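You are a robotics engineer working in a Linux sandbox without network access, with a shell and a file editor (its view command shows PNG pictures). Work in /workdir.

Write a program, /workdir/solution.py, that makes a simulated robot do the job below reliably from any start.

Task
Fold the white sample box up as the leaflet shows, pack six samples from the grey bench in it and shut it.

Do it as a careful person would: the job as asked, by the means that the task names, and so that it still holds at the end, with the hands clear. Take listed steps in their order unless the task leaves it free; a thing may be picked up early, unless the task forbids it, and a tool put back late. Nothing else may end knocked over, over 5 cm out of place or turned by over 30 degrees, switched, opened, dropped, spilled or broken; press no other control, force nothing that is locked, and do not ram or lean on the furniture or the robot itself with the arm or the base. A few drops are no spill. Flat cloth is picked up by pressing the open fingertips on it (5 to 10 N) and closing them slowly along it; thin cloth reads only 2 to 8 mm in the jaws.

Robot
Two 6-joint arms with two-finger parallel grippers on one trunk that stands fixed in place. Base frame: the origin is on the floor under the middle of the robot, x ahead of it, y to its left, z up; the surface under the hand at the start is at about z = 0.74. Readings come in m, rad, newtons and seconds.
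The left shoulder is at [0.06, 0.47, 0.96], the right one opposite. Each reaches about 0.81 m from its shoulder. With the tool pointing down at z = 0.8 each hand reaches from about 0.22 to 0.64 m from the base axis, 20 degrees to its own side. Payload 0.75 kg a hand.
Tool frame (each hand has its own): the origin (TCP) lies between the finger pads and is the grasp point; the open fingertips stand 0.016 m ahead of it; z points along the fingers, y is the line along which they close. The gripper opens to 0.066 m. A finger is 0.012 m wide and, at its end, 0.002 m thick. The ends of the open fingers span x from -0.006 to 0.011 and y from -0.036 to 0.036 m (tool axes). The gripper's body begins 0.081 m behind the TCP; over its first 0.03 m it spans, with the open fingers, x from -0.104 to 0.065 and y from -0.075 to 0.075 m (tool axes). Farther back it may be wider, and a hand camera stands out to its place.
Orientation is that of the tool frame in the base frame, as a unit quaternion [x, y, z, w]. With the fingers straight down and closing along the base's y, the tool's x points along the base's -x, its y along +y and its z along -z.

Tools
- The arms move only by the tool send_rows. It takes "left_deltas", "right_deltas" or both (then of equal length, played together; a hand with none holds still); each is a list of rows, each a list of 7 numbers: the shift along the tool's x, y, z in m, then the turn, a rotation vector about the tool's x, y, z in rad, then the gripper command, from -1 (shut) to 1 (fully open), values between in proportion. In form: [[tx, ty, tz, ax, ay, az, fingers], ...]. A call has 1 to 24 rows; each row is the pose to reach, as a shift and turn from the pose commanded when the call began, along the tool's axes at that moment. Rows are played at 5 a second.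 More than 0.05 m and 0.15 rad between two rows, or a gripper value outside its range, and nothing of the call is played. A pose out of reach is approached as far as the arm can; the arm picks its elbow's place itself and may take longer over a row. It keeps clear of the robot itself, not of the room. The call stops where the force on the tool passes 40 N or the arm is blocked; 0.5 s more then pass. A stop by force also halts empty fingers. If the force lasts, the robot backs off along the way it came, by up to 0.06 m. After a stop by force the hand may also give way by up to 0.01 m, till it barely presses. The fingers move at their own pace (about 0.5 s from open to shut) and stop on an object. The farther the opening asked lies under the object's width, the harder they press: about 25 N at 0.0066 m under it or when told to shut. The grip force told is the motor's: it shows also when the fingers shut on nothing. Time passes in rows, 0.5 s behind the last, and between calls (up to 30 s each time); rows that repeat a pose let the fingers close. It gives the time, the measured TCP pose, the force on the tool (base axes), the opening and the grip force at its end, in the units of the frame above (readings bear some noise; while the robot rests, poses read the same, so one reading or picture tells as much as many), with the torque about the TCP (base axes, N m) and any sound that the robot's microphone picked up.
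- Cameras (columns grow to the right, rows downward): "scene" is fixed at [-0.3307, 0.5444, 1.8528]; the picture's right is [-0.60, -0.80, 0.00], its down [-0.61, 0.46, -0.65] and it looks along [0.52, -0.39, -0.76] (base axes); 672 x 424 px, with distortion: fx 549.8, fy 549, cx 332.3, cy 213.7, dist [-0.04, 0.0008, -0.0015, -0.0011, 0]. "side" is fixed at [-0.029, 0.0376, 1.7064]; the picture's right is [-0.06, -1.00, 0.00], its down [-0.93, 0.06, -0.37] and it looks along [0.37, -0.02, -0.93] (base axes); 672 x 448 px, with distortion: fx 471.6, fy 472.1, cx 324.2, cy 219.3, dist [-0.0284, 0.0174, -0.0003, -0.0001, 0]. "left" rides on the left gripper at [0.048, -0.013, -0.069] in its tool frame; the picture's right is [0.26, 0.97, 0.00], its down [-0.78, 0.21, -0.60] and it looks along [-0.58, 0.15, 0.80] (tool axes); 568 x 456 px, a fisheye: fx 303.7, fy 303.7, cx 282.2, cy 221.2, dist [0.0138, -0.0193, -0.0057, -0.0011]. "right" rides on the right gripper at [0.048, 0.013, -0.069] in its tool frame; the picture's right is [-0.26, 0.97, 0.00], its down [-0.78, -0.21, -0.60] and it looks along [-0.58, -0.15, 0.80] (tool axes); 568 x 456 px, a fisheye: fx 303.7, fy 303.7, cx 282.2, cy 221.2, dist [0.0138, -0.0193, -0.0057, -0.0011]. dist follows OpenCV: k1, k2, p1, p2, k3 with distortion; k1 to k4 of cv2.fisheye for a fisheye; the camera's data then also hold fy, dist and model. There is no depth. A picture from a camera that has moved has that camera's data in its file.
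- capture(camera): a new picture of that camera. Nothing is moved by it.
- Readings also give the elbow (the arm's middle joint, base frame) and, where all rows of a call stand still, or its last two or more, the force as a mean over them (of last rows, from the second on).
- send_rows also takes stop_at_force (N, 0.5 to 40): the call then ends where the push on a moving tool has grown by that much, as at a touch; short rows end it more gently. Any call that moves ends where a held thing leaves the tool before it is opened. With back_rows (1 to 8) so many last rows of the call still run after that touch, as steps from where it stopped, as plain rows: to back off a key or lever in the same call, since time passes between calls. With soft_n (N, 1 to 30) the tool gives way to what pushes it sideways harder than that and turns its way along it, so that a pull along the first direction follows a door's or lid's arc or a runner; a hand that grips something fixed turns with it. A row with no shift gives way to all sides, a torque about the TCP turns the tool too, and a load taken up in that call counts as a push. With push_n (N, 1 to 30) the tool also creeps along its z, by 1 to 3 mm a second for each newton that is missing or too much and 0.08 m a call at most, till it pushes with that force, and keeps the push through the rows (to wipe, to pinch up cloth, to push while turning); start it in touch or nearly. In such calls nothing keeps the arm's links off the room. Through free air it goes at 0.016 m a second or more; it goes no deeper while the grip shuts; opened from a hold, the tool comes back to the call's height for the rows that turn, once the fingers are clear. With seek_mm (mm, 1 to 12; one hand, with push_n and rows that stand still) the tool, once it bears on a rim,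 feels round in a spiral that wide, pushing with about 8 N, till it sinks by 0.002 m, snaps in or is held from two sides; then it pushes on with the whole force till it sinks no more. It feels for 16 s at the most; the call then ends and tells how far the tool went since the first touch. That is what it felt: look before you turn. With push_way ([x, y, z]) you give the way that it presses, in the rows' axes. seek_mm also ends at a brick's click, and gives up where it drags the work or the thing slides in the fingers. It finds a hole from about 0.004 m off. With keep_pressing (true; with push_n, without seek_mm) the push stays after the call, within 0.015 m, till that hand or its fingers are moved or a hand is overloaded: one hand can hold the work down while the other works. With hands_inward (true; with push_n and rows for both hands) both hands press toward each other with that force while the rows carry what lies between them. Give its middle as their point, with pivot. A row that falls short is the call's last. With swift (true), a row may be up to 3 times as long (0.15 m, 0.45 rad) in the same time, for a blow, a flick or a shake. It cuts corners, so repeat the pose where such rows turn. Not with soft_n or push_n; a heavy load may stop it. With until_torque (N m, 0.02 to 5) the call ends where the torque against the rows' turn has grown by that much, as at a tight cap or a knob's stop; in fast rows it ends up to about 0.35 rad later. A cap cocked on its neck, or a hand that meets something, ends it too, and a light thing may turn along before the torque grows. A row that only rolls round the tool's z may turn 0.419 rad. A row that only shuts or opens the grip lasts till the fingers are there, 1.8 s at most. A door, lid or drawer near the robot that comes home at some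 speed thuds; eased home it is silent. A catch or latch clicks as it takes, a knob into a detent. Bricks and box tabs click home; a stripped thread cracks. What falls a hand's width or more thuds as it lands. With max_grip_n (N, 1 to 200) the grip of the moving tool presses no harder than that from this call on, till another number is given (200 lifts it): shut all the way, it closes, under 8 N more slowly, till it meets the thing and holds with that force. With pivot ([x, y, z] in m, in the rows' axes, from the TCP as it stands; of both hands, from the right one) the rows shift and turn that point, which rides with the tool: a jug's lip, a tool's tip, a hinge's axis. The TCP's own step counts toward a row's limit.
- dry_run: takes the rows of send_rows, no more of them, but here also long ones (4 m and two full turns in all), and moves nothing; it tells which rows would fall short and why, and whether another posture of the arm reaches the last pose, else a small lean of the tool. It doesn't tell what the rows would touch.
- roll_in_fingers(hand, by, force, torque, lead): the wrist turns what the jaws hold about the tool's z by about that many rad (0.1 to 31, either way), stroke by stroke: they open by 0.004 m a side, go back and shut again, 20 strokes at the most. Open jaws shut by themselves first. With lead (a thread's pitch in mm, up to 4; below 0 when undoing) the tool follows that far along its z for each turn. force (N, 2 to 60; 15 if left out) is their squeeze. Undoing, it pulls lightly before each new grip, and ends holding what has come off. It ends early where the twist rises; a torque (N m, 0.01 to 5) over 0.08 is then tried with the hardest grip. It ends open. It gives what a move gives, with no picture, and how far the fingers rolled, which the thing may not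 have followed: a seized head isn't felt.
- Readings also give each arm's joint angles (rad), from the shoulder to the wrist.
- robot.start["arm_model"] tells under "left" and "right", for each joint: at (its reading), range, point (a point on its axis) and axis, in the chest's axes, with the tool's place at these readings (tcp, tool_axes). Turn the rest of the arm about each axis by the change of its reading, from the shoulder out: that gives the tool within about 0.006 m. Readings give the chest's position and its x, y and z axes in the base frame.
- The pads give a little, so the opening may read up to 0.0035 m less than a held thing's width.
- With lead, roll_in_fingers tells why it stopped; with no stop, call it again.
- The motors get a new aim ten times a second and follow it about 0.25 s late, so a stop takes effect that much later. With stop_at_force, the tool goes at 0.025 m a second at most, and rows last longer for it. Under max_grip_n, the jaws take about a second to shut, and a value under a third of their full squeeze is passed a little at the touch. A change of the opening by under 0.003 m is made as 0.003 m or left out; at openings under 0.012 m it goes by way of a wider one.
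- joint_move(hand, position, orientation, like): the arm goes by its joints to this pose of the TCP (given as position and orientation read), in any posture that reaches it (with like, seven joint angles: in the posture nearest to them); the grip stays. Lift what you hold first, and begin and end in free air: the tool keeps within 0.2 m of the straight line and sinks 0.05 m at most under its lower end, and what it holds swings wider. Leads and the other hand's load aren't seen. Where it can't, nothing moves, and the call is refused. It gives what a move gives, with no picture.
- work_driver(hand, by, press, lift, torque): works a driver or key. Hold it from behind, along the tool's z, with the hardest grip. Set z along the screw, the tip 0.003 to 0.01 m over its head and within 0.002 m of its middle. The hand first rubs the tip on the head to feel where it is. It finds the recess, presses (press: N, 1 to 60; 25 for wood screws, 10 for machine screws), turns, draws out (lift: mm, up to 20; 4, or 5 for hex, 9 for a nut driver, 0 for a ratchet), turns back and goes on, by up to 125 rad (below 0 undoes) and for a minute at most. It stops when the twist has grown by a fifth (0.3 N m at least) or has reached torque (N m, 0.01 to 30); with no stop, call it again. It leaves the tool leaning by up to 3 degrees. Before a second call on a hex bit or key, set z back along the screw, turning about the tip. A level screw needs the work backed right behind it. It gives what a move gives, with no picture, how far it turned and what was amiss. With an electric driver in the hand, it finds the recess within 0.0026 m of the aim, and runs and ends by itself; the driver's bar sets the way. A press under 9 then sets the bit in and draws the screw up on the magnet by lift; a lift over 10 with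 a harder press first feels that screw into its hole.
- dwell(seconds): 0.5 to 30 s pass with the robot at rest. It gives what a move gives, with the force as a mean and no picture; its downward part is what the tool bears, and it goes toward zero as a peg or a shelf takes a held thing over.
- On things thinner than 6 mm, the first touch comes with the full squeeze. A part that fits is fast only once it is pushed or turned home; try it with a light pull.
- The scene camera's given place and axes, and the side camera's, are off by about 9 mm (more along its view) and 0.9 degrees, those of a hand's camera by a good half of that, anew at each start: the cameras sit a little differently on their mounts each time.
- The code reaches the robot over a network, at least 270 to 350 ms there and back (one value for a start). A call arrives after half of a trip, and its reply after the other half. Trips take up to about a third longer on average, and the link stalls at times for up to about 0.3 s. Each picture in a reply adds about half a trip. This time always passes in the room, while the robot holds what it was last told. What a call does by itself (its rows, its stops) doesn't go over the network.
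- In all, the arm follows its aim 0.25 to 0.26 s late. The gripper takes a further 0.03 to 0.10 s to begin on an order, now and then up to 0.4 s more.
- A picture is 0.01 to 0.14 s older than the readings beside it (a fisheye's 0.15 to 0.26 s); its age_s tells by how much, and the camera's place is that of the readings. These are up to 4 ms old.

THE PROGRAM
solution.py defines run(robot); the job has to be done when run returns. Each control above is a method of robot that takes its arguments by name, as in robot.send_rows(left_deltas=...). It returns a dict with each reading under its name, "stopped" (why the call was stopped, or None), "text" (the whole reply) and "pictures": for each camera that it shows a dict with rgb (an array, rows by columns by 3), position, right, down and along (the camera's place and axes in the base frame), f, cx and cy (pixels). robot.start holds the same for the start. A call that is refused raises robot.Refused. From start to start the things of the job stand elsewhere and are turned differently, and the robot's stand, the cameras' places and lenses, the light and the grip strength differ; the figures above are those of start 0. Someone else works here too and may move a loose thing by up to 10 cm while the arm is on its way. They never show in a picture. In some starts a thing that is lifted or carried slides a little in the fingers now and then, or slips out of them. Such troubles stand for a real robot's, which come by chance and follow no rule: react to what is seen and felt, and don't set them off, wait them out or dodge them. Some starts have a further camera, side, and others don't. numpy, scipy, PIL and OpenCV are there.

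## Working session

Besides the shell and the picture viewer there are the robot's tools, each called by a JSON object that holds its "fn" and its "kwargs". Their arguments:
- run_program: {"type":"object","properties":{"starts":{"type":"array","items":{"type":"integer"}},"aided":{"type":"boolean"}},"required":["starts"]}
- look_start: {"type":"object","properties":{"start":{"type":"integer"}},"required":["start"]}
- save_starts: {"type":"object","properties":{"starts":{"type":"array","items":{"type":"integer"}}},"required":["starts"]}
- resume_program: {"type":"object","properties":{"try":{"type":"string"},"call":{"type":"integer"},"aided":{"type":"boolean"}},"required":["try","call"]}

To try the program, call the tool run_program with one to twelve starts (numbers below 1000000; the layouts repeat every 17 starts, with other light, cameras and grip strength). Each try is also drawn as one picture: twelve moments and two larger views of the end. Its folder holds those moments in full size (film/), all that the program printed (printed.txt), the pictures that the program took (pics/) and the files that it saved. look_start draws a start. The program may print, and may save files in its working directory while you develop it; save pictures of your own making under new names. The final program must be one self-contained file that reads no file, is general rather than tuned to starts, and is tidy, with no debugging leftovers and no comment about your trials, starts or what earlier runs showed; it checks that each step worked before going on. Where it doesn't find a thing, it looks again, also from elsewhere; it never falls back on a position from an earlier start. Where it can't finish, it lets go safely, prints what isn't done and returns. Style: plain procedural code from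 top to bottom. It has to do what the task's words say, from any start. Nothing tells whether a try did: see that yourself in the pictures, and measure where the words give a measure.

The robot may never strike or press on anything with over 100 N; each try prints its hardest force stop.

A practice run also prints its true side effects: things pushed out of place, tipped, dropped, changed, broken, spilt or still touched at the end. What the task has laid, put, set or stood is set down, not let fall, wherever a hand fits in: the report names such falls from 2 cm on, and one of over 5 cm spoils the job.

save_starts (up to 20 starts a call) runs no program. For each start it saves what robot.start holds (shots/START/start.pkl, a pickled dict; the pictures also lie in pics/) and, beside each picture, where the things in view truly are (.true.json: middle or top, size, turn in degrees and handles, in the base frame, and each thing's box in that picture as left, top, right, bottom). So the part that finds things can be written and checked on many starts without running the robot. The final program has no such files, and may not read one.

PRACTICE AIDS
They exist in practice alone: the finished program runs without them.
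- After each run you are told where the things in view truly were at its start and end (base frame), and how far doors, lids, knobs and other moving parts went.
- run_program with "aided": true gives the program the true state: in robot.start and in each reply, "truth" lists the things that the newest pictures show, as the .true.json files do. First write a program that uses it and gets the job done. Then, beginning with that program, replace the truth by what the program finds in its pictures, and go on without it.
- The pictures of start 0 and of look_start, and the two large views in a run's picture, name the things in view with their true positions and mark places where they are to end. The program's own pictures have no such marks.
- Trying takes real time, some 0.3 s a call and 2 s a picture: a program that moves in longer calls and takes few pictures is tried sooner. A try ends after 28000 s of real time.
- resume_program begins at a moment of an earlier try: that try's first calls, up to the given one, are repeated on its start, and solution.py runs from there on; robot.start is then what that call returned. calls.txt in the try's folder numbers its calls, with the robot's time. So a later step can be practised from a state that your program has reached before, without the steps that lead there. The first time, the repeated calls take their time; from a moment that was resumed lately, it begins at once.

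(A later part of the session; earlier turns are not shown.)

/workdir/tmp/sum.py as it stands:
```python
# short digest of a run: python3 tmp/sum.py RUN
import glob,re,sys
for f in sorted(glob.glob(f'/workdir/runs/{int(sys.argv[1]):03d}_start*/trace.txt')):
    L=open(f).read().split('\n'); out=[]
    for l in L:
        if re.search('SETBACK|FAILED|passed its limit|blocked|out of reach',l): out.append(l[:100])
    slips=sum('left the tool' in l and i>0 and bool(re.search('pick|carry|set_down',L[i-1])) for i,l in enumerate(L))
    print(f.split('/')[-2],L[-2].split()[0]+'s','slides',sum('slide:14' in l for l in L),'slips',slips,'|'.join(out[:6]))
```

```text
truly, parts that move: white sample box left front ear turns from 90 (shut) to 0 (open) degrees: -0 at the start, -78.9 to 158 on the way, 89.6 at the end; white sample box inner wall turns from 90 (shut) to 0 (open) degrees: 0 at the start, 0 to 110.8 on the way, 88.8 at the end; white sample box wall top turns from 90 (shut) to 0 (open) degrees: -0 at the start, -0 to 97.9 on the way, 90.3 at the end; white sample box front wall turns from 90 (shut) to 0 (open) degrees: -0 at the start, -0 to 90.3 on the way, 89.3 at the end; white sample box left side turns from 90 (shut) to 0 (open) degrees: 0 at the start, 0 to 161.1 on the way, 90 at the end; white sample box right front ear turns from 90 (shut) to 0 (open) degrees: -0 at the start, -78.9 to 156.7 on the way, 89.6 at the end; white sample box left back ear turns from 90 (shut) to 0 (open) degrees: 0 at the start, -78.9 to 166.4 on the way, 90 at the end; white sample box right side turns from 90 (shut) to 0 (open) degrees: 0 at the start, 0 to 160.9 on the way, 89.4 at the end
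The box is folded, packed and shut.

start 125: the program ran to its end; ended at 1096 s after 458 calls; force stops 0; side effects: none; picture: runs/082_start125/film.png
truly, at the start (base frame, m): white sample box middle [0.41, 0.166, 0.741], turned -22.0 degrees; sample middle [0.388, -0.158, 0.749], turned -110.0 degrees; white sample box inside top [0.411, 0.168, 0.743], turned -22.0 degrees; sample middle [0.3, -0.153, 0.749], turned -100.0 degrees; sample middle [0.53, -0.113, 0.749], turned -69.0 degrees; sample middle [0.318, -0.05, 0.749], turned -119.0 degrees; sample middle [0.43, -0.075, 0.749], turned -101.0 degrees; sample middle [0.378, -0.231, 0.749], turned -89.0 degrees; white sample box front wall middle [0.371, 0.069, 0.741], turned to -0.0 degrees (shut 90.0, open 0.0); white sample box left front ear middle [0.26, 0.112, 0.741], turned to -0.0 degrees (shut 90.0, open 0.0); white sample box wall top middle [0.362, 0.045, 0.741], turned to -0.0 degrees (shut 90.0, open 0.0); white sample box inner wall middle [0.352, 0.022, 0.741], turned to 0.0 degrees (shut 90.0, open 0.0); white sample box left side middle [0.3, 0.211, 0.741], turned to 0.0 degrees (shut 90.0, open 0.0); white sample box right front ear middle [0.481, 0.022, 0.741], turned to -0.0 degrees (shut 90.0, open 0.0); white sample box back wall middle [0.449, 0.263, 0.741], turned to -0.0 degrees (shut 90.0, open 0.0); white sample box right side middle [0.521, 0.121, 0.741], turned to 0.0 degrees (shut 90.0, open 0.0)
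truly, at the end (base frame, m): white sample box middle [0.407, -0.137, 0.741], turned -10.0 degrees; sample middle [0.402, -0.165, 0.752], turned 171.0 degrees; white sample box inside top [0.408, -0.135, 0.743], turned -10.0 degrees; sample middle [0.348, -0.16, 0.752], turned 170.0 degrees; sample middle [0.412, -0.104, 0.752], turned 171.0 degrees; sample middle [0.455, -0.178, 0.752], turned 169.0 degrees; sample middle [0.359, -0.092, 0.752], turned 170.0 degrees; sample middle [0.466, -0.114, 0.752], turned 170.0 degrees; white sample box wall top middle [0.394, -0.214, 0.787], turned to 90.3 degrees (shut 90.0, open 0.0); white sample box front wall middle [0.394, -0.217, 0.764], turned to 89.3 degrees (shut 90.0, open 0.0); white sample box left front ear middle [0.327, -0.202, 0.764], turned to 89.6 degrees (shut 90.0, open 0.0); white sample box inner wall middle [0.395, -0.21, 0.764], turned to 88.8 degrees (shut 90.0, open 0.0); white sample box lid flap middle [0.395, -0.207, 0.762], turned to 88.3 degrees (shut 90.0, open 0.0); white sample box lid middle [0.408, -0.132, 0.783], turned to 92.0 degrees (shut 90.0, open 0.0); white sample box left lid wing middle [0.316, -0.119, 0.766], turned to 87.6 degrees (shut 90.0, open 0.0); white sample box left side middle [0.312, -0.12, 0.764], turned to 89.4 degrees (shut 90.0, open 0.0)
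truly, parts that move: white sample box front wall turns from 90 (shut) to 0 (open) degrees: -0 at the start, -0 to 90.6 on the way, 89.3 at the end; white sample box left front ear turns from 90 (shut) to 0 (open) degrees: -0 at the start, -78.9 to 156.7 on the way, 89.6 at the end; white sample box wall top turns from 90 (shut) to 0 (open) degrees: -0 at the start, -0 to 98.5 on the way, 90.3 at the end; white sample box inner wall turns from 90 (shut) to 0 (open) degrees: 0 at the start, 0 to 110.3 on the way, 88.8 at the end; white sample box left side turns from 90 (shut) to 0 (open) degrees: 0 at the start, 0 to 161.2 on the way, 89.4 at the end; white sample box right front ear turns from 90 (shut) to 0 (open) degrees: -0 at the start, -78.8 to 156.8 on the way, 89.6 at the end; white sample box back wall turns from 90 (shut) to 0 (open) degrees: -0 at the start, -0.9 to 90.5 on the way, 90.5 at the end; white sample box right side turns from 90 (shut) to 0 (open) degrees: 0 at the start, 0 to 160.8 on the way, 89.4 at the end
The box is folded, packed and shut.

start 126: the program ran to its end; ended at 1064 s after 461 calls; force stops 0; side effects: none; picture: runs/082_start126/film.png
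truly, at the start (base frame, m): white sample box middle [0.389, 0.145, 0.741], turned 8.0 degrees; sample middle [0.488, -0.149, 0.749], turned -88.0 degrees; white sample box inside top [0.389, 0.146, 0.743], turned 8.0 degrees; sample middle [0.52, -0.224, 0.749], turned -82.0 degrees; sample middle [0.422, -0.239, 0.749], turned -78.0 degrees; sample middle [0.321, -0.248, 0.749], turned -67.0 degrees; sample middle [0.405, -0.112, 0.749], turned -96.0 degrees; sample middle [0.318, -0.102, 0.749], turned -119.0 degrees; white sample box left front ear middle [0.285, 0.023, 0.741], turned to -0.0 degrees (shut 90.0, open 0.0); white sample box left side middle [0.271, 0.129, 0.741], turned to 0.0 degrees (shut 90.0, open 0.0); white sample box front wall middle [0.403, 0.041, 0.741], turned to -0.0 degrees (shut 90.0, open 0.0); white sample box wall top middle [0.406, 0.016, 0.741], turned to -0.0 degrees (shut 90.0, open 0.0); white sample box inner wall middle [0.41, -0.009, 0.741], turned to 0.0 degrees (shut 90.0, open 0.0); white sample box left back ear middle [0.258, 0.232, 0.741], turned to 0.0 degrees (shut 90.0, open 0.0); white sample box back wall middle [0.375, 0.248, 0.741], turned to -0.0 degrees (shut 90.0, open 0.0); white sample box right front ear middle [0.521, 0.055, 0.741], turned to -0.0 degrees (shut 90.0, open 0.0)
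truly, at the end (base frame, m): white sample box middle [0.402, -0.117, 0.741], turned -8.0 degrees; sample middle [0.395, -0.15, 0.752], turned 172.0 degrees; white sample box inside top [0.403, -0.115, 0.743], turned -8.0 degrees; sample middle [0.342, -0.141, 0.752], turned 173.0 degrees; sample middle [0.405, -0.086, 0.752], turned 169.0 degrees; sample middle [0.449, -0.159, 0.752], turned 172.0 degrees; sample middle [0.353, -0.074, 0.752], turned 170.0 degrees; sample middle [0.46, -0.091, 0.752], turned 171.0 degrees; white sample box wall top middle [0.391, -0.194, 0.787], turned to 90.1 degrees (shut 90.0, open 0.0); white sample box front wall middle [0.391, -0.198, 0.764], turned to 89.3 degrees (shut 90.0, open 0.0); white sample box left front ear middle [0.324, -0.185, 0.764], turned to 89.6 degrees (shut 90.0, open 0.0); white sample box inner wall middle [0.392, -0.191, 0.764], turned to 89.0 degrees (shut 90.0, open 0.0); white sample box lid flap middle [0.392, -0.187, 0.762], turned to 88.4 degrees (shut 90.0, open 0.0); white sample box right front ear middle [0.458, -0.204, 0.764], turned to 89.6 degrees (shut 90.0, open 0.0); white sample box lid middle [0.403, -0.112, 0.783], turned to 91.9 degrees (shut 90.0, open 0.0); white sample box left lid wing middle [0.311, -0.101, 0.766], turned to 87.6 degrees (shut 90.0, open 0.0)
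truly, parts that move: white sample box left front ear turns from 90 (shut) to 0 (open) degrees: -0 at the start, -78.9 to 159 on the way, 89.6 at the end; white sample box left side turns from 90 (shut) to 0 (open) degrees: 0 at the start, 0 to 161.1 on the way, 89.4 at the end; white sample box front wall turns from 90 (shut) to 0 (open) degrees: -0 at the start, -0 to 90.3 on the way, 89.3 at the end; white sample box wall top turns from 90 (shut) to 0 (open) degrees: -0 at the start, -0 to 98 on the way, 90.1 at the end; white sample box inner wall turns from 90 (shut) to 0 (open) degrees: 0 at the start, 0 to 110.3 on the way, 89 at the end; white sample box left back ear turns from 90 (shut) to 0 (open) degrees: 0 at the start, -78.9 to 166.8 on the way, 91.2 at the end; white sample box back wall turns from 90 (shut) to 0 (open) degrees: -0 at the start, -1.3 to 90.6 on the way, 90.6 at the end; white sample box right front ear turns from 90 (shut) to 0 (open) degrees: -0 at the start, -78.9 to 156.1 on the way, 89.6 at the end
The box is folded, packed and shut.

start 127: the program ran to its end; ended at 1108 s after 476 calls; force stops 0; side effects: none; picture: runs/082_start127/film.png
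truly, at the start (base frame, m): white sample box middle [0.353, 0.279, 0.741], turned 10.0 degrees; sample middle [0.495, 0.026, 0.749], turned -123.0 degrees; white sample box inside top [0.353, 0.28, 0.743], turned 10.0 degrees; sample middle [0.385, 0.016, 0.749], turned -77.0 degrees; sample middle [0.284, -0.065, 0.749], turned -131.0 degrees; sample middle [0.587, -0.02, 0.749], turned -92.0 degrees; sample middle [0.471, -0.122, 0.749], turned -79.0 degrees; sample middle [0.283, 0.018, 0.749], turned -91.0 degrees; white sample box inner wall middle [0.38, 0.125, 0.741], turned to 0.0 degrees (shut 90.0, open 0.0); white sample box wall top middle [0.376, 0.15, 0.741], turned to -0.0 degrees (shut 90.0, open 0.0); white sample box right side middle [0.471, 0.299, 0.741], turned to 0.0 degrees (shut 90.0, open 0.0); white sample box back wall middle [0.335, 0.381, 0.741], turned to -0.0 degrees (shut 90.0, open 0.0); white sample box left front ear middle [0.255, 0.153, 0.741], turned to -0.0 degrees (shut 90.0, open 0.0); white sample box front wall middle [0.372, 0.176, 0.741], turned to -0.0 degrees (shut 90.0, open 0.0); white sample box right back ear middle [0.452, 0.401, 0.741], turned to 0.0 degrees (shut 90.0, open 0.0); white sample box right front ear middle [0.489, 0.194, 0.741], turned to -0.0 degrees (shut 90.0, open 0.0)
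truly, at the end (base frame, m): white sample box middle [0.418, -0.126, 0.741], turned -10.0 degrees; sample middle [0.413, -0.157, 0.752], turned 169.0 degrees; white sample box inside top [0.418, -0.124, 0.743], turned -10.0 degrees; sample middle [0.359, -0.148, 0.752], turned 169.0 degrees; sample middle [0.424, -0.092, 0.752], turned 169.0 degrees; sample middle [0.466, -0.169, 0.752], turned 169.0 degrees; sample middle [0.37, -0.081, 0.752], turned 169.0 degrees; sample middle [0.479, -0.101, 0.752], turned 168.0 degrees; white sample box wall top middle [0.404, -0.203, 0.786], turned to 91.1 degrees (shut 90.0, open 0.0); white sample box front wall middle [0.403, -0.206, 0.764], turned to 89.3 degrees (shut 90.0, open 0.0); white sample box left front ear middle [0.337, -0.191, 0.764], turned to 89.6 degrees (shut 90.0, open 0.0); white sample box inner wall middle [0.405, -0.199, 0.764], turned to 88.0 degrees (shut 90.0, open 0.0); white sample box lid flap middle [0.405, -0.196, 0.762], turned to 88.4 degrees (shut 90.0, open 0.0); white sample box right front ear middle [0.471, -0.215, 0.764], turned to 89.6 degrees (shut 90.0, open 0.0); white sample box lid middle [0.418, -0.121, 0.783], turned to 92.0 degrees (shut 90.0, open 0.0); white sample box left side middle [0.322, -0.109, 0.764], turned to 90.0 degrees (shut 90.0, open 0.0)
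truly, parts that move: white sample box inner wall turns from 90 (shut) to 0 (open) degrees: 0 at the start, 0 to 111.3 on the way, 88 at the end; white sample box wall top turns from 90 (shut) to 0 (open) degrees: -0 at the start, -0 to 98.2 on the way, 91.1 at the end; white sample box right side turns from 90 (shut) to 0 (open) degrees: 0 at the start, 0 to 160.8 on the way, 89.4 at the end; white sample box back wall turns from 90 (shut) to 0 (open) degrees: -0 at the start, -1.3 to 90.5 on the way, 90.5 at the end; white sample box left front ear turns from 90 (shut) to 0 (open) degrees: -0 at the start, -78.9 to 156.4 on the way, 89.6 at the end; white sample box front wall turns from 90 (shut) to 0 (open) degrees: -0 at the start, -0 to 90.5 on the way, 89.3 at the end; white sample box right back ear turns from 90 (shut) to 0 (open) degrees: 0 at the start, -78.7 to 169.2 on the way, 90 at the end; white sample box right front ear turns from 90 (shut) to 0 (open) degrees: -0 at the start, -78.7 to 157.1 on the way, 89.6 at the end
The box is folded, packed and shut.
```

```bash
cd /workdir && wc -l src/*.py && python3 tmp/sum.py 82 | head -80
```

```text
  241 src/a_geom.py
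  301 src/b_see.py
  100 src/bb_find.py
  258 src/c_move.py
  114 src/d_look.py
  103 src/e_samples.py
  340 src/f_tray.py
  328 src/g_lid.py
   55 src/h_run.py
  214 src/x_dev.py
 2054 total
082_start116 1164s slides 5 slips 0 
082_start117 1061s slides 3 slips 0 
082_start118 1059s slides 4 slips 0 
082_start119 1113s slides 3 slips 0 
082_start120 1030s slides 3 slips 0 
082_start121 1060s slides 3 slips 0 
082_start122 1053s slides 3 slips 1 
082_start123 1034s slides 3 slips 0 
082_start124 1044s slides 4 slips 0 
082_start125 1093s slides 4 slips 0 
082_start126 1061s slides 3 slips 0 
082_start127 1105s slides 5 slips 0 
```

```bash
cd /workdir && cat src/[a-w]*_*.py > solution.py && wc solution.py && (python3 -m pyflakes solution.py 2>&1 | head; true) && cat src/a_geom.py src/b_see.py | cut -c1-220 | head -c 29500
```

```text
 1840 11510 85386 solution.py
python3.13: No module named pyflakes
"""Fold the sample box as its leaflet shows, pack the six samples in it and shut it."""
import re

import cv2
import numpy as np
from scipy import ndimage
from scipy.spatial.transform import Rotation

HANDS = ("left", "right")
BENCH = 0.74
CARD = 0.003
MM = 0.001
X, Y, Z = np.eye(3)
S = {}


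class Setback(Exception):
    """A step did not go as planned."""


def expect(condition, trouble):
    if not condition:
        raise Setback(trouble)


# ---------------------------------------------------------------- frames

def turn(axis, degrees):
    return Rotation.from_rotvec(np.radians(degrees) * np.asarray(axis, float)).as_matrix()


def frame(R=np.eye(3), p=(0, 0, 0)):
    T = np.eye(4)
    T[:3, :3], T[:3, 3] = R, p
    return T


def inv(T):
    return frame(T[:3, :3].T, -T[:3, :3].T @ T[:3, 3])


def put(T, points):
    return np.asarray(points, float) @ T[:3, :3].T + T[:3, 3]


def unit(v):
    return np.asarray(v, float) / (np.linalg.norm(v, axis=-1, keepdims=True) + 1e-12)


def spin(v):
    return cv2.Rodrigues(np.array(v, float))[0]


def rotvec(R):
    return Rotation.from_matrix(R).as_rotvec()


def small(e):
    """The frame of a rotation vector and a shift."""
    return frame(spin(e[:3]), e[3:])


def about(point, axis, degrees):
    R = turn(axis, degrees)
    return frame(R, point - R @ point)


def shifted(T, by):
    return frame(T[:3, :3], T[:3, 3] + by)


def blend(A, B, t):
    return frame(A[:3, :3] @ spin(t * rotvec(A[:3, :3].T @ B[:3, :3])), A[:3, 3] * (1 - t) + B[:3, 3] * t)


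def stages(*stops, step=5):
    """Even steps through a list of tuples of numbers."""
    return [p for a, b in zip(stops, stops[1:]) for p in np.linspace(a, b, int(abs(np.subtract(b, a)).max() / step) + 2)[1:]]


def twists(T):
    """The six motions of a frame about and along its own axes, as columns (turn, speed at the origin)."""
    axes = T[:3, :3].T
    return np.r_[np.c_[axes, np.cross(T[:3, 3], axes)], np.c_[0 * axes, axes]].T


# ---------------------------------------------------------------- arms

SIGN = {"left": np.array([-1, 1, 1, -1, 1, -1.0]), "right": np.ones(6)}
SHOULDER = {"left": np.array([0.06, 0.47, 0.96]), "right": np.array([0.06, -0.47, 0.96])}
LOW = np.array([-3.05, -1.81, 0.2, -3.05, -1.83, -3.05])
HIGH = np.array([3.05, 1.22, 3.1, 3.05, 2.19, 3.05])
FLANGE = frame([[0, 0, 1], [0, 1, 0], [-1, 0, 0]], [0.1998, 0, 0])
AXES = (Z, Y, Y, X, Y, X)
LINKS = (np.eye(4), frame(turn(Y, -90), [0.06, 0, 0.3]), frame(p=[0.3, 0, 0]), np.eye(4), np.eye(4), FLANGE)
GIVE = np.array([0.012, 0.0038, 0.0044, 0.03, 0.02, 0.05])
TIP = np.array([0.0035, 0, 0.016])
JAW = 0.066


def chain(hand, q, errors=np.zeros(42)):
    """The frames before each joint and that of the tool; each carries six small errors."""
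    T, frames = frame(p=SHOULDER[hand]), []
    for j, angle in enumerate(q * SIGN[hand]):
        T = T @ small(errors[6 * j:6 * j + 6])
        frames.append(T)
        T = T @ frame(spin(AXES[j] * angle)) @ LINKS[j]
    return frames + [T @ small(errors[36:42])]


def joints_for(hand, T, like=None):
    """Joint angles for a tool pose (the nearest stretch if out of reach); the wrist is turned as in `like`."""
    R = T[:3, :3] @ FLANGE[:3, :3].T
    w = T[:3, 3] - R[:, 0] * FLANGE[0, 3] - SHOULDER[hand]
    upper, crook = np.hypot(0.06, 0.3), np.arctan2(0.06, 0.3)
    d = np.clip(np.linalg.norm(w), 0.02, upper + 0.29999)
    waist = np.arctan2(w[1], w[0])
    lift = np.arctan2(np.hypot(w[0], w[1]), w[2]) - np.arccos((upper ** 2 + d * d - 0.09) / (2 * upper * d)) - crook
    elbow = np.pi - np.arccos((upper ** 2 + 0.09 - d * d) / (0.6 * upper)) + crook
    M = (spin(Z * waist) @ spin(Y * (lift + elbow - np.pi / 2))).T @ R
    roll, pitch, twist = np.arctan2(M[1, 0], -M[2, 0]), np.arccos(np.clip(M[0, 0], -1, 1)), np.arctan2(M[0, 1], M[0, 2])
    q = np.array([waist, lift, elbow, roll, pitch, twist]) * SIGN[hand]
    flipped = q - np.pi * np.sign(q) * [0, 0, 0, 1, 0, 1] - 2 * q * [0, 0, 0, 0, 1, 0]
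    return q if like is None or abs(q - like).sum() <= abs(flipped - like).sum() else flipped


def slack(q):
    """How far the joints are from their nearest limit, in rad."""
    return min((q - LOW).min(), (HIGH - q).min())


# balls (x, y, z, radius) that cover one finger and the rest of a hand, in the tool frame
FINGER_BALLS = np.array([(3.5 * (back < 30) + way * min(17, 2 + 0.2 * back), 0.8 + min(0.27 * back, 17), 16 - back, min(4.5 + 0.22 * back, 17))
                         for back in (2, 7, 13, 20, 28, 38, 50, 64, 78) for way in (-1, 0, 1)]) * MM
HAND_BALLS = np.array([(0, y, -90, 25) for y in (-56, -28, 0, 28, 56)] +
                      [(50, 0, -74, 22), (-45, 0, -105, 22), (-85, 0, -105, 27), (0, 0, -135, 40), (0, 0, -185, 40)]) * MM


def arm_balls(hand, q, opening):
    """Balls that cover an arm, in the base frame."""
    frames = chain(hand, q, S["x"][SLOT[hand]])
    finger = FINGER_BALLS + [0, opening / 2, 0, 0]
    balls = np.vstack([finger, finger * [1, -1, 1, 1], HAND_BALLS])
    links = np.vstack([np.linspace(frames[a][:3, 3], frames[b][:3, 3], 7) for a, b in ((1, 2), (2, 4))])
    return np.r_[np.c_[put(frames[-1], balls[:, :3]), balls[:, 3]], np.c_[links, np.full(len(links), 0.042)]]


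# ---------------------------------------------------------------- the box (mm, as it lies flat)

def mirrored(points):
    return [(-x, y) for x, y in points[::-1]]


def symmetric(points):
    return points + mirrored(points)


SIDE = [(96.5, -78.5), (141.4, -78.5), (141.4, 78.5), (96.5, 78.5)]
FRONT_EAR = [(99.5, -135.6), (130.1, -135.6), (139.5, -117.1), (139.5, -78.5), (99.5, -78.5)]
BACK_EAR = [(99.5, 78.5), (139.4, 78.5), (139.4, 111), (129.3, 130.8), (99.5, 130.8)]
WING = [(92.5, 133.9), (100.3, 136.7), (109.4, 143.6), (118.4, 155.4), (128.7, 174.6), (128.7, 258.4), (92.5, 272.5)]
# name: parent, a point of the crease, its axis, the outline
PANELS = {
    "base": (None, (0, 0), Z, symmetric([(96.5, -81.5), (96.5, 81.5)])),
    "left side": ("base", (-96.5, 0), Y, mirrored(SIDE)),
    "right side": ("base", (96.5, 0), -Y, SIDE),
    "left front ear": ("left side", (0, -78.5), -X, mirrored(FRONT_EAR)),
    "right front ear": ("right side", (0, -78.5), -X, FRONT_EAR),
    "left back ear": ("left side", (0, 78.5), X, mirrored(BACK_EAR)),
    "right back ear": ("right side", (0, 78.5), X, BACK_EAR),
    "front wall": ("base", (0, -81.5), -X, symmetric([(97.5, -126.5), (97.5, -81.5)])),
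    "wall top": ("front wall", (0, -126.5), -X, symmetric([(94, -133.5), (94, -126.5)])),
    "inner wall": ("wall top", (0, -133.5), -X, symmetric([(90.8, -175.5), (93.6, -133.5)])),
    "back wall": ("base", (0, 81.5), X, symmetric([(96.5, 81.5), (96.5, 126.5)])),
    "lid": ("back wall", (0, 126.5), X, symmetric([(92.5, 126.5), (92.5, 279.5)])),
    "left lid wing": ("lid", (-92.5, 0), Y, mirrored(WING)),
    "right lid wing": ("lid", (92.5, 0), -Y, WING),
    "lid flap": ("lid", (0, 279.5), X, symmetric([(87, 279.5), (75.4, 315.6)])),
}
NAMES = list(PANELS)
FOLDS = NAMES[1:]
SIDES, FRONT_EARS, BACK_EARS, FRONT, LID, WINGS = FOLDS[:2], FOLDS[2:4], FOLDS[4:6], FOLDS[6:9], FOLDS[9:11], FOLDS[11:13]


def crease(name):
    """A point of the crease and its axis, in the flat blank."""
    _, (x, y), axis, _ = PANELS[name]
    return np.array([x * MM, y * MM, CARD / 2]), axis


def panel_frames(base, angles):
    """Where each panel has carried the flat blank's frame; angles in degrees by name."""
    frames = {"base": base}
    for name in FOLDS:
        frames[name] = frames[PANELS[name][0]] @ about(*crease(name), angles[name])
    return frames


def hangs_on(name, fold):
    return name is not None and (name == fold or hangs_on(PANELS[name][0], fold))


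def rim_points():
    """Points along every panel's outline: panel, place, outward normal, and whether they lie on a crease."""
    rows = []
    for index, name in enumerate(NAMES):
        corners = np.array(PANELS[name][3]) * MM
        creases = [crease(n) for n in FOLDS if name in (n, PANELS[n][0])]
        for a, b in zip(corners, np.roll(corners, -1, 0)):
            length = np.linalg.norm(b - a)
            way = (b - a) / length
            for s in np.linspace(0.0025, length - 0.0025, int(length / 0.005)) if length > 0.008 else []:
                p = np.r_[a + way * s, CARD / 2]
                joined = any(np.linalg.norm(np.cross(p - c, axis)) < 1e-4 for c, axis in creases)
                if name == "inner wall" and p[1] < -0.175:
                    if min(abs(abs(p[0]) - 0.0345), abs(abs(p[0]) - 0.0705)) < 0.003:
                        continue
                    p[1] -= CARD * (0.0345 < abs(p[0]) < 0.0705)
                rows.append([index, *p, way[1], -way[0], 0, joined])
    rows = np.array(rows)
    return rows[:, 0].astype(int), rows[:, 1:4], rows[:, 4:7], rows[:, 7] > 0


RIM_PANEL, RIM_PLACE, RIM_NORMAL, RIM_CREASE = rim_points()
CARRIES = np.array([[hangs_on(name, fold) for fold in FOLDS] for name in NAMES])


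def first_hit(frames, eye, ways, skip=None):
    """For rays from the eye: the distance to the first panel met (inf if none) and its index."""
    best, which = np.full(len(ways), np.inf), np.full(len(ways), -1)
    for index, name in enumerate(NAMES):
        T = frames[name]
        o, d = put(inv(T), eye), ways @ T[:3, :3]
        t = (CARD / 2 - o[2]) / (d[:, 2] + 1e-12)
        at = o[:2] + t[:, None] * d[:, :2]
        corners = np.array(PANELS[name][3]) * MM
        edges = np.roll(corners, -1, 0) - corners
        inside = ((at[:, None, 1] - corners[:, 1]) * edges[:, 0] >= (at[:, None, 0] - corners[:, 0]) * edges[:, 1]).all(1)
        nearer = inside & (t > 0) & (t < best) & (skip != index)
        best[nearer], which[nearer] = t[nearer], index
    return best, which


# ---------------------------------------------------------------- cameras

def given_pose(pic):
    axes = np.array([pic["right"], pic["down"], pic["along"]]).T
    return frame(Rotation.from_matrix(axes).as_matrix(), pic["position"])


def project(pic, eye, points):
    """Pixels of base-frame points; NaN outside the lens's field."""
    c, k = put(inv(eye), points), pic["dist"]
    r = np.hypot(c[..., 0], c[..., 1]) + 1e-12
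    angle = np.arctan2(r, c[..., 2])
    if pic["model"] == "fisheye":
        scale = np.where(angle < 1.03, angle * np.polyval([k[3], k[2], k[1], k[0], 1], angle ** 2) / r, np.nan)
        x, y = c[..., 0] * scale, c[..., 1] * scale
    else:
        depth = np.where(angle < 0.95, c[..., 2], np.nan)
        a, b = c[..., 0] / depth, c[..., 1] / depth
        r2 = a * a + b * b
        scale = np.polyval([k[4], k[1], k[0], 1], r2)
        x = a * scale + 2 * k[2] * a * b + k[3] * (r2 + 2 * a * a)
        y = b * scale + k[2] * (r2 + 2 * b * b) + 2 * k[3] * a * b
    return np.stack([pic["f"] * x + pic["cx"], pic["fy"] * y + pic["cy"]], -1)


def pixel_slopes(pic, eye, points):
    """Pixels of points, and their change per metre along each base axis."""
    pixels = project(pic, eye, points)
    return pixels, np.stack([project(pic, eye, points + 1e-5 * a) - pixels for a in np.eye(3)], -1) / 1e-5


def sample(image, pixels):
    return ndimage.map_coordinates(image, np.nan_to_num(pixels[..., ::-1], nan=-9).T, order=1, cval=np.nan).T


# ---------------------------------------------------------------- one estimate of arms, cameras and box

SLOT = {"left": slice(0, 48), "right": slice(48, 96), "scene": slice(96, 102), "side": slice(102, 108),
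        "jitter": slice(108, 114), "box": slice(114, 120), "folds": slice(120, 134)}
FINGER_EDGES = np.array([[[8.7, 0.1, 16], [13.6, 10.5, -8.2]], [[-1.7, 0, 16], [6.6, 0.1, 16]],
                         [[-19.9, 5.3, -37.2], [-1.7, 0, 16]]]) * MM
FAINT = 0.07
CHANCE = np.random.default_rng(0)
WORK_AREA = np.mgrid[0.3:0.64:0.005, -0.42:0.5:0.005, BENCH:1].reshape(3, -1).T


def begin_estimate():
    arm = np.tile(np.r_[np.full(3, 0.006), np.full(3, 0.0012)], (8, 1))
    arm[:6, :3] += 0.04 * np.array(AXES)
    arm[0] += [0.008, 0.008, 0, 0.003, 0.003, 0.003]
    arm[7] = [0.008] * 3 + [0.004, 0.004, 0.008]
    fixed = [0.015] * 3 + [0.01] * 3
    spread = np.r_[arm.ravel(), arm.ravel(), fixed, fixed, np.zeros(6), 1e-4, 1e-4, 0.05, 0.02, 0.02, 1e-4, np.full(14, 0.002)]
    S["x"], S["P"] = np.zeros(len(spread)), np.diag(spread ** 2)


def loosen(index, spread):
    """Let some entries of the estimate have changed by about this much."""
    index = np.atleast_1d(np.arange(len(S["x"]))[index])
    S["P"][index, index] += np.square(spread)


def fold_slot(name):
    return SLOT["folds"].start + FOLDS.index(name)


def set_fold(name, degrees, spread):
    i = fold_slot(name)
    S["x"][i], S["P"][i], S["P"][:, i] = np.radians(degrees), 0, 0
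    loosen(i, np.radians(spread))


def box_pose(x=None):
    e = (S["x"] if x is None else x)[SLOT["box"]]
    return frame(spin(Z * e[2]) @ spin([e[0], e[1], 0]), e[3:] + BENCH * Z)


def fold_angles(x=None):
    return dict(zip(FOLDS, np.degrees((S["x"] if x is None else x)[SLOT["folds"]])))


def true_tool(hand, q):
    return chain(hand, q, S["x"][SLOT[hand]])[-1]


def eye_of(pic, x):
    """The camera's true pose, and how each entry of the estimate moves it."""
    name, motion = pic["camera"], np.zeros((6, len(x)))
    e = x[SLOT[name]]
    if name in HANDS:
        frames = chain(name, pic["joints"], e)
        frames.append(frames[-1] @ S["mount"][name] @ small(e[42:]))
    else:
        frames = [given_pose(pic) @ small(e)]
    motion[:, SLOT[name]] = np.hstack([twists(T) for T in frames])
    motion[:, SLOT["jitter"]] = twists(frames[-1])
    return frames[-1] @ small(x[SLOT["jitter"]]), motion


def prepare(name, pic):
    pic = dict(pic, camera=name, grey=cv2.GaussianBlur(pic["rgb"].min(2).astype(np.float32), (0, 0), 0.7))
    bench = sample(pic["grey"], project(pic, given_pose(pic), WORK_AREA))
    pic["white"], pic["shade"] = np.nanpercentile(np.r_[bench, 40], 98), np.log(pic["grey"] + 12)
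    if name in HANDS:
        pic["joints"] = joints_for(name, given_pose(pic) @ inv(S["mount"][name]), S["q"][name])
        pic["width"] = S["reply"][name + "_width"]
    pic["balls"] = np.vstack([arm_balls(hand, S["q"][hand], S["reply"][hand + "_width"]) for hand in HANDS])
    return pic


def hidden(pic, eye, points):
    """Which points the robot's own arms hide from the eye."""
    centres, radii = pic["balls"][:, :3] - eye, pic["balls"][:, 3]
    outside = np.linalg.norm(centres, axis=1) > radii + 0.012
    centres, radii, sight = centres[outside], radii[outside], points - eye
    along = np.clip(unit(sight) @ centres.T, 0, np.linalg.norm(sight, axis=1)[:, None])
    return ((centres ** 2).sum(1) - 2 * along * (unit(sight) @ centres.T) + along ** 2 < radii ** 2).any(1)


def box_edges(pic, x):
    """Where the card's white faces end in the picture, as the estimate x has it.

    Gives pixels, normals, their slopes by x, the panels, and how many pixels farther out the brown cut face ends.
    That last is NaN where lit card lies before the bench, so that nothing beyond it can be brighter."""
    eye, eye_motion = eye_of(pic, x)
    frames, origin = panel_frames(box_pose(x), fold_angles(x)), eye[:3, 3]
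    T = np.array([frames[name] for name in NAMES])[RIM_PANEL]
    middle = np.einsum("nij,nj->ni", T[:, :3, :3], RIM_PLACE) + T[:, :3, 3]
    outward, face, sight = np.einsum("nij,nj->ni", T[:, :3, :3], RIM_NORMAL), T[:, :3, 2], middle - origin
    face = face * -np.sign((face * sight).sum(1))[:, None]
    across = unit(np.cross(sight, np.cross(outward, face)))
    across *= np.sign((across * outward).sum(1))[:, None]
    distance = np.linalg.norm(sight, axis=1)
    pixel = distance / pic["f"]
    cut = np.maximum(0, -CARD * (face * across).sum(1)) * ~RIM_CREASE
    points = middle + np.where(RIM_CREASE[:, None], across, face) * CARD / 2
    behind = first_hit(frames, origin, unit(points + across * (cut + 2.5 * pixel)[:, None] - origin))[0] - distance
    keep = np.isinf(behind) | ~RIM_CREASE & (behind > np.where(cut > 0.9 * pixel, -0.006, 0.012))
    keep &= first_hit(frames, origin, unit(sight), RIM_PANEL)[0] > distance - 0.005 * RIM_CREASE - 0.001
    cut[np.isinf(behind) & (face[:, 2] > 0.75) & (unit(sight)[:, 2] < -0.4)] = np.nan
    pixels, slopes = pixel_slopes(pic, eye, points)
    height, width = pic["grey"].shape
    along = np.nan_to_num(np.einsum("nij,nj->ni", slopes, np.cross(outward, face)))
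    keep &= np.arange(len(keep)) * 0.618 % 1 < np.linalg.norm(along, axis=1) * 0.005 / 3
    keep &= (pixels > 4).all(1) & (pixels < [width - 5, height - 5]).all(1) & ~hidden(pic, origin, points)
    points, pixels, slopes, panel = points[keep], pixels[keep], slopes[keep], RIM_PANEL[keep]
    normals = unit(along[keep, ::-1] * [1, -1])
    normals *= np.sign(np.einsum("ni,nij,nj->n", normals, slopes, across[keep]))[:, None]
    pull = np.einsum("ni,nij->nj", normals, slopes)
    wrench = np.c_[np.cross(points, pull), pull]
    J = -wrench @ eye_motion
    J[:, SLOT["box"]] = wrench @ np.c_[twists(frames["base"])[:, :3], twists(np.eye(4))[:, 3:]]
    for j, name in enumerate(FOLDS):
        point, axis = crease(name)
        axis = frames[name][:3, :3] @ axis
        J[:, fold_slot(name)] = wrench @ np.r_[axis, np.cross(put(frames[name], point), axis)] * CARRIES[panel, j]
    return pixels, normals, J, panel, cut[keep] * (pull * across[keep]).sum(1)


def finger_edges(pic, x):
    """The outline of a hand's own open fingers in its camera."""
    name = pic["camera"]
    eye = S["mount"][name] @ small(x[SLOT[name]][42:])
    points, ways = [], []
    for side in (-1, 1):
        for a, b in FINGER_EDGES:
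            for t in np.linspace(0.15, 0.9, 10):
                points.append((a + (b - a) * t + Y * pic["width"] / 2) * [1, side, 1])
                ways.append((b - a) * [1, side, 1] * side)
    points = np.array(points)
    pixels, slopes = pixel_slopes(pic, eye, points)
    normals = unit(np.einsum("nij,nj->ni", slopes, ways)[:, ::-1] * [-1, 1])
    pull = np.einsum("ni,nij->nj", normals, slopes)
    J = np.zeros((len(points), len(x)))
    J[:, SLOT[name].stop - 6:SLOT[name].stop] = -np.c_[np.cross(points, pull), pull] @ twists(eye)
    return pixels, normals, J, np.full(len(points), -1), np.full(len(points), np.nan)


def contrasts(pic, edges, reach):
    """Offsets along the edges' normals, and for each how much the picture darkens there or brightens beyond the cut face."""
    pixels, normals, _, _, cut = edges
    offsets = np.arange(-reach - 0.5, reach + 0.6, 0.5)

    def shade(shift):
        return sample(pic["shade"], pixels[:, None] + (offsets + np.reshape(shift, (-1, 1)))[..., None] * normals[:, None])

    return offsets, np.fmax(shade(-1) - shade(1), 0) + np.fmax(shade(cut + 1) - shade(cut - 1), 0)


def nearest_edges(pic, edges, reach):
    """For each edge point the offset of its best match within reach, and that match's contrast."""
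    offsets, contrast = contrasts(pic, edges, reach)
    peaks = np.where((contrast >= np.roll(contrast, 1, 1)) & (contrast > np.roll(contrast, -1, 1)), contrast, 0)
    peaks[:, [0, -1]] = 0
    k, i = (peaks * (1 - 0.6 * (offsets / reach) ** 2)).argmax(1).clip(1, len(offsets) - 2), np.arange(len(peaks))
    a, b, c = contrast[i, k - 1], contrast[i, k], contrast[i, k + 1]
    return offsets[k] + np.clip(0.25 * (a - c) / (a - 2 * b + c - 1e-9), -0.5, 0.5), peaks[i, k]


def fit(pic, model, reaches, guess, noise=0.8):
    """Match a model's edges with the picture, from coarse to fine. Gives the new estimate and what matched."""
    prior, P = S["x"].copy(), S["P"].copy()
    jitter = SLOT["jitter"]
    prior[jitter], P[jitter], P[:, jitter] = 0, 0, 0
    P[jitter, jitter] = np.diag(np.square([0.0015] * 3 + [0.0004] * 3))
    x = guess
    for reach in reaches:
        edges = model(pic, x)
        J, panel = edges[2:4]
        if len(J) < 8:
            return dict(x=prior, P=P, panel=panel, good=np.zeros(len(panel), bool))
        miss, contrast = nearest_edges(pic, edges, reach)
        new = x
        for _ in range(4):
            weight = (contrast > FAINT) / (1 + ((miss - J @ (new - x)) / (reach / (2 if new is x else 5))) ** 2) / max(noise, reach / 5) ** 2
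            gain = np.linalg.solve(np.eye(len(x)) + P @ (J.T * weight) @ J, P)
            new = prior + gain @ (J.T @ (weight * (miss + J @ (x - prior))))
        good = (contrast > FAINT) & (abs(miss - J @ (new - x)) < 1.2)
        x = new
    return dict(x=x, P=(gain + gain.T) / 2, panel=panel, good=good)


def best_guess(pic, x, without=(), tries=1500):
    """Among estimates drawn from the uncertainty around x, the one whose edges best lie on the picture's."""
    edges = box_edges(pic, x)
    keep = ~CARRIES[edges[3]][:, [FOLDS.index(name) for name in without]].any(1)
    if keep.sum() < 8:
        return x
    offsets, contrast = contrasts(pic, [part[keep] for part in edges], 60)
    values, vectors = np.linalg.eigh(S["P"])
    draws = CHANCE.normal(size=(len(values), tries)) * np.linspace(0, 1.3, tries)
    J, best = edges[2][keep] @ vectors * np.sqrt(values.clip(0)), np.zeros(len(values))
    for scale, blur in ((1, 8), (0.6, 6), (0.35, 4), (0.2, 3), (0.1, 2)):
        near = ndimage.gaussian_filter1d(ndimage.maximum_filter1d(np.clip(contrast / FAINT - 0.7, 0, 2), blur, 1), blur / 2, 1)
        steps = best[:, None] + draws * scale
        at = np.clip(np.round(2 * (J @ steps - offsets[0])), 0, len(offsets) - 1).astype(int)
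        best = steps[:, (np.take_along_axis(near, at, 1).sum(0) - ((np.linalg.pinv(J, 0.01) @ J @ steps) ** 2).sum(0)).argmax()]
    return x + vectors * np.sqrt(values.clip(0)) @ np.linalg.pinv(J, 0.01) @ J @ best


def best_folds(pic, x, names, choices):
    """The estimate x with these folds at that choice of angles which best explains the picture."""
    slots, scores, trials = [fold_slot(name) for name in names], [], []
    for angles in np.radians(choices):
        trial = x.copy()
        trial[slots] = angles
        miss, contrast = nearest_edges(pic, box_edges(pic, trial), 4)
        scores.append((np.clip(contrast / FAINT - 0.7, 0, 1) * np.exp(-(miss / 3) ** 2) - 0.35).sum() - 4 * abs(angles - x[slots]).max())
        trials.append(trial)
    return trials[np.argmax(scores)]


def merit(result):
    return (result["good"] - 0.35).sum()


def best_fit(pic, x):
    """Search around x and fit, again and again till most edges match."""
    best = None
    for _ in range(6):
        result = fit(pic, box_edges, (8, 5, 3, 3), best_guess(pic, x))
        if best is None or merit(result) > merit(best) + 5:
            best = result
        if best["good"].sum() >= 0.8 * len(best["good"]):
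            break
    return best


def match_box(pic, doubts):
    """The estimate brought into line with a picture. The doubts tell what other angles some folds may have, {names: choices}."""
    results = [best_fit(pic, S["x"])]
    if doubts:
        x = best_guess(pic, S["x"], sum(doubts, ()))
        for names, choices in doubts.items():
            x = best_folds(pic, x, names, choices)
            for name in names:
                set_fold(name, fold_angles(x)[name], 4)
        results.append(best_fit(pic, x))
    return max(results, key=merit)


def match_fingers(pic):
    """Learn from a hand's own dark fingers how its camera sits. False if they don't show well enough."""
    def darkening(x, reach):
        pixels, normals = finger_edges(pic, x)[:2]
        return np.nansum(np.clip(sample(pic["shade"], pixels - reach * normals) - sample(pic["shade"], pixels + reach * normals), -0.5, 0.5))

    stop, shifts = SLOT[pic["camera"]].stop, np.mgrid[-15:16:3, -15:16:3, -32:33:4].reshape(3, -1).T * MM
    guesses = np.tile(S["x"], (len(shifts), 1))
    guesses[:, stop - 3:stop] = shifts
    guesses = sorted(guesses, key=lambda x: darkening(x, 6))[-12:]
    result = max((fit(pic, finger_edges, (8, 5, 3, 3), x, 1) for x in guesses), key=lambda result: darkening(result["x"], 2) + result["good"].sum())
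    if result["good"].mean() > 0.85:
        accept(result)
    return result["good"].mean() > 0.85


def accept(result):
    S["x"], S["P"] = result["x"], result["P"]
```

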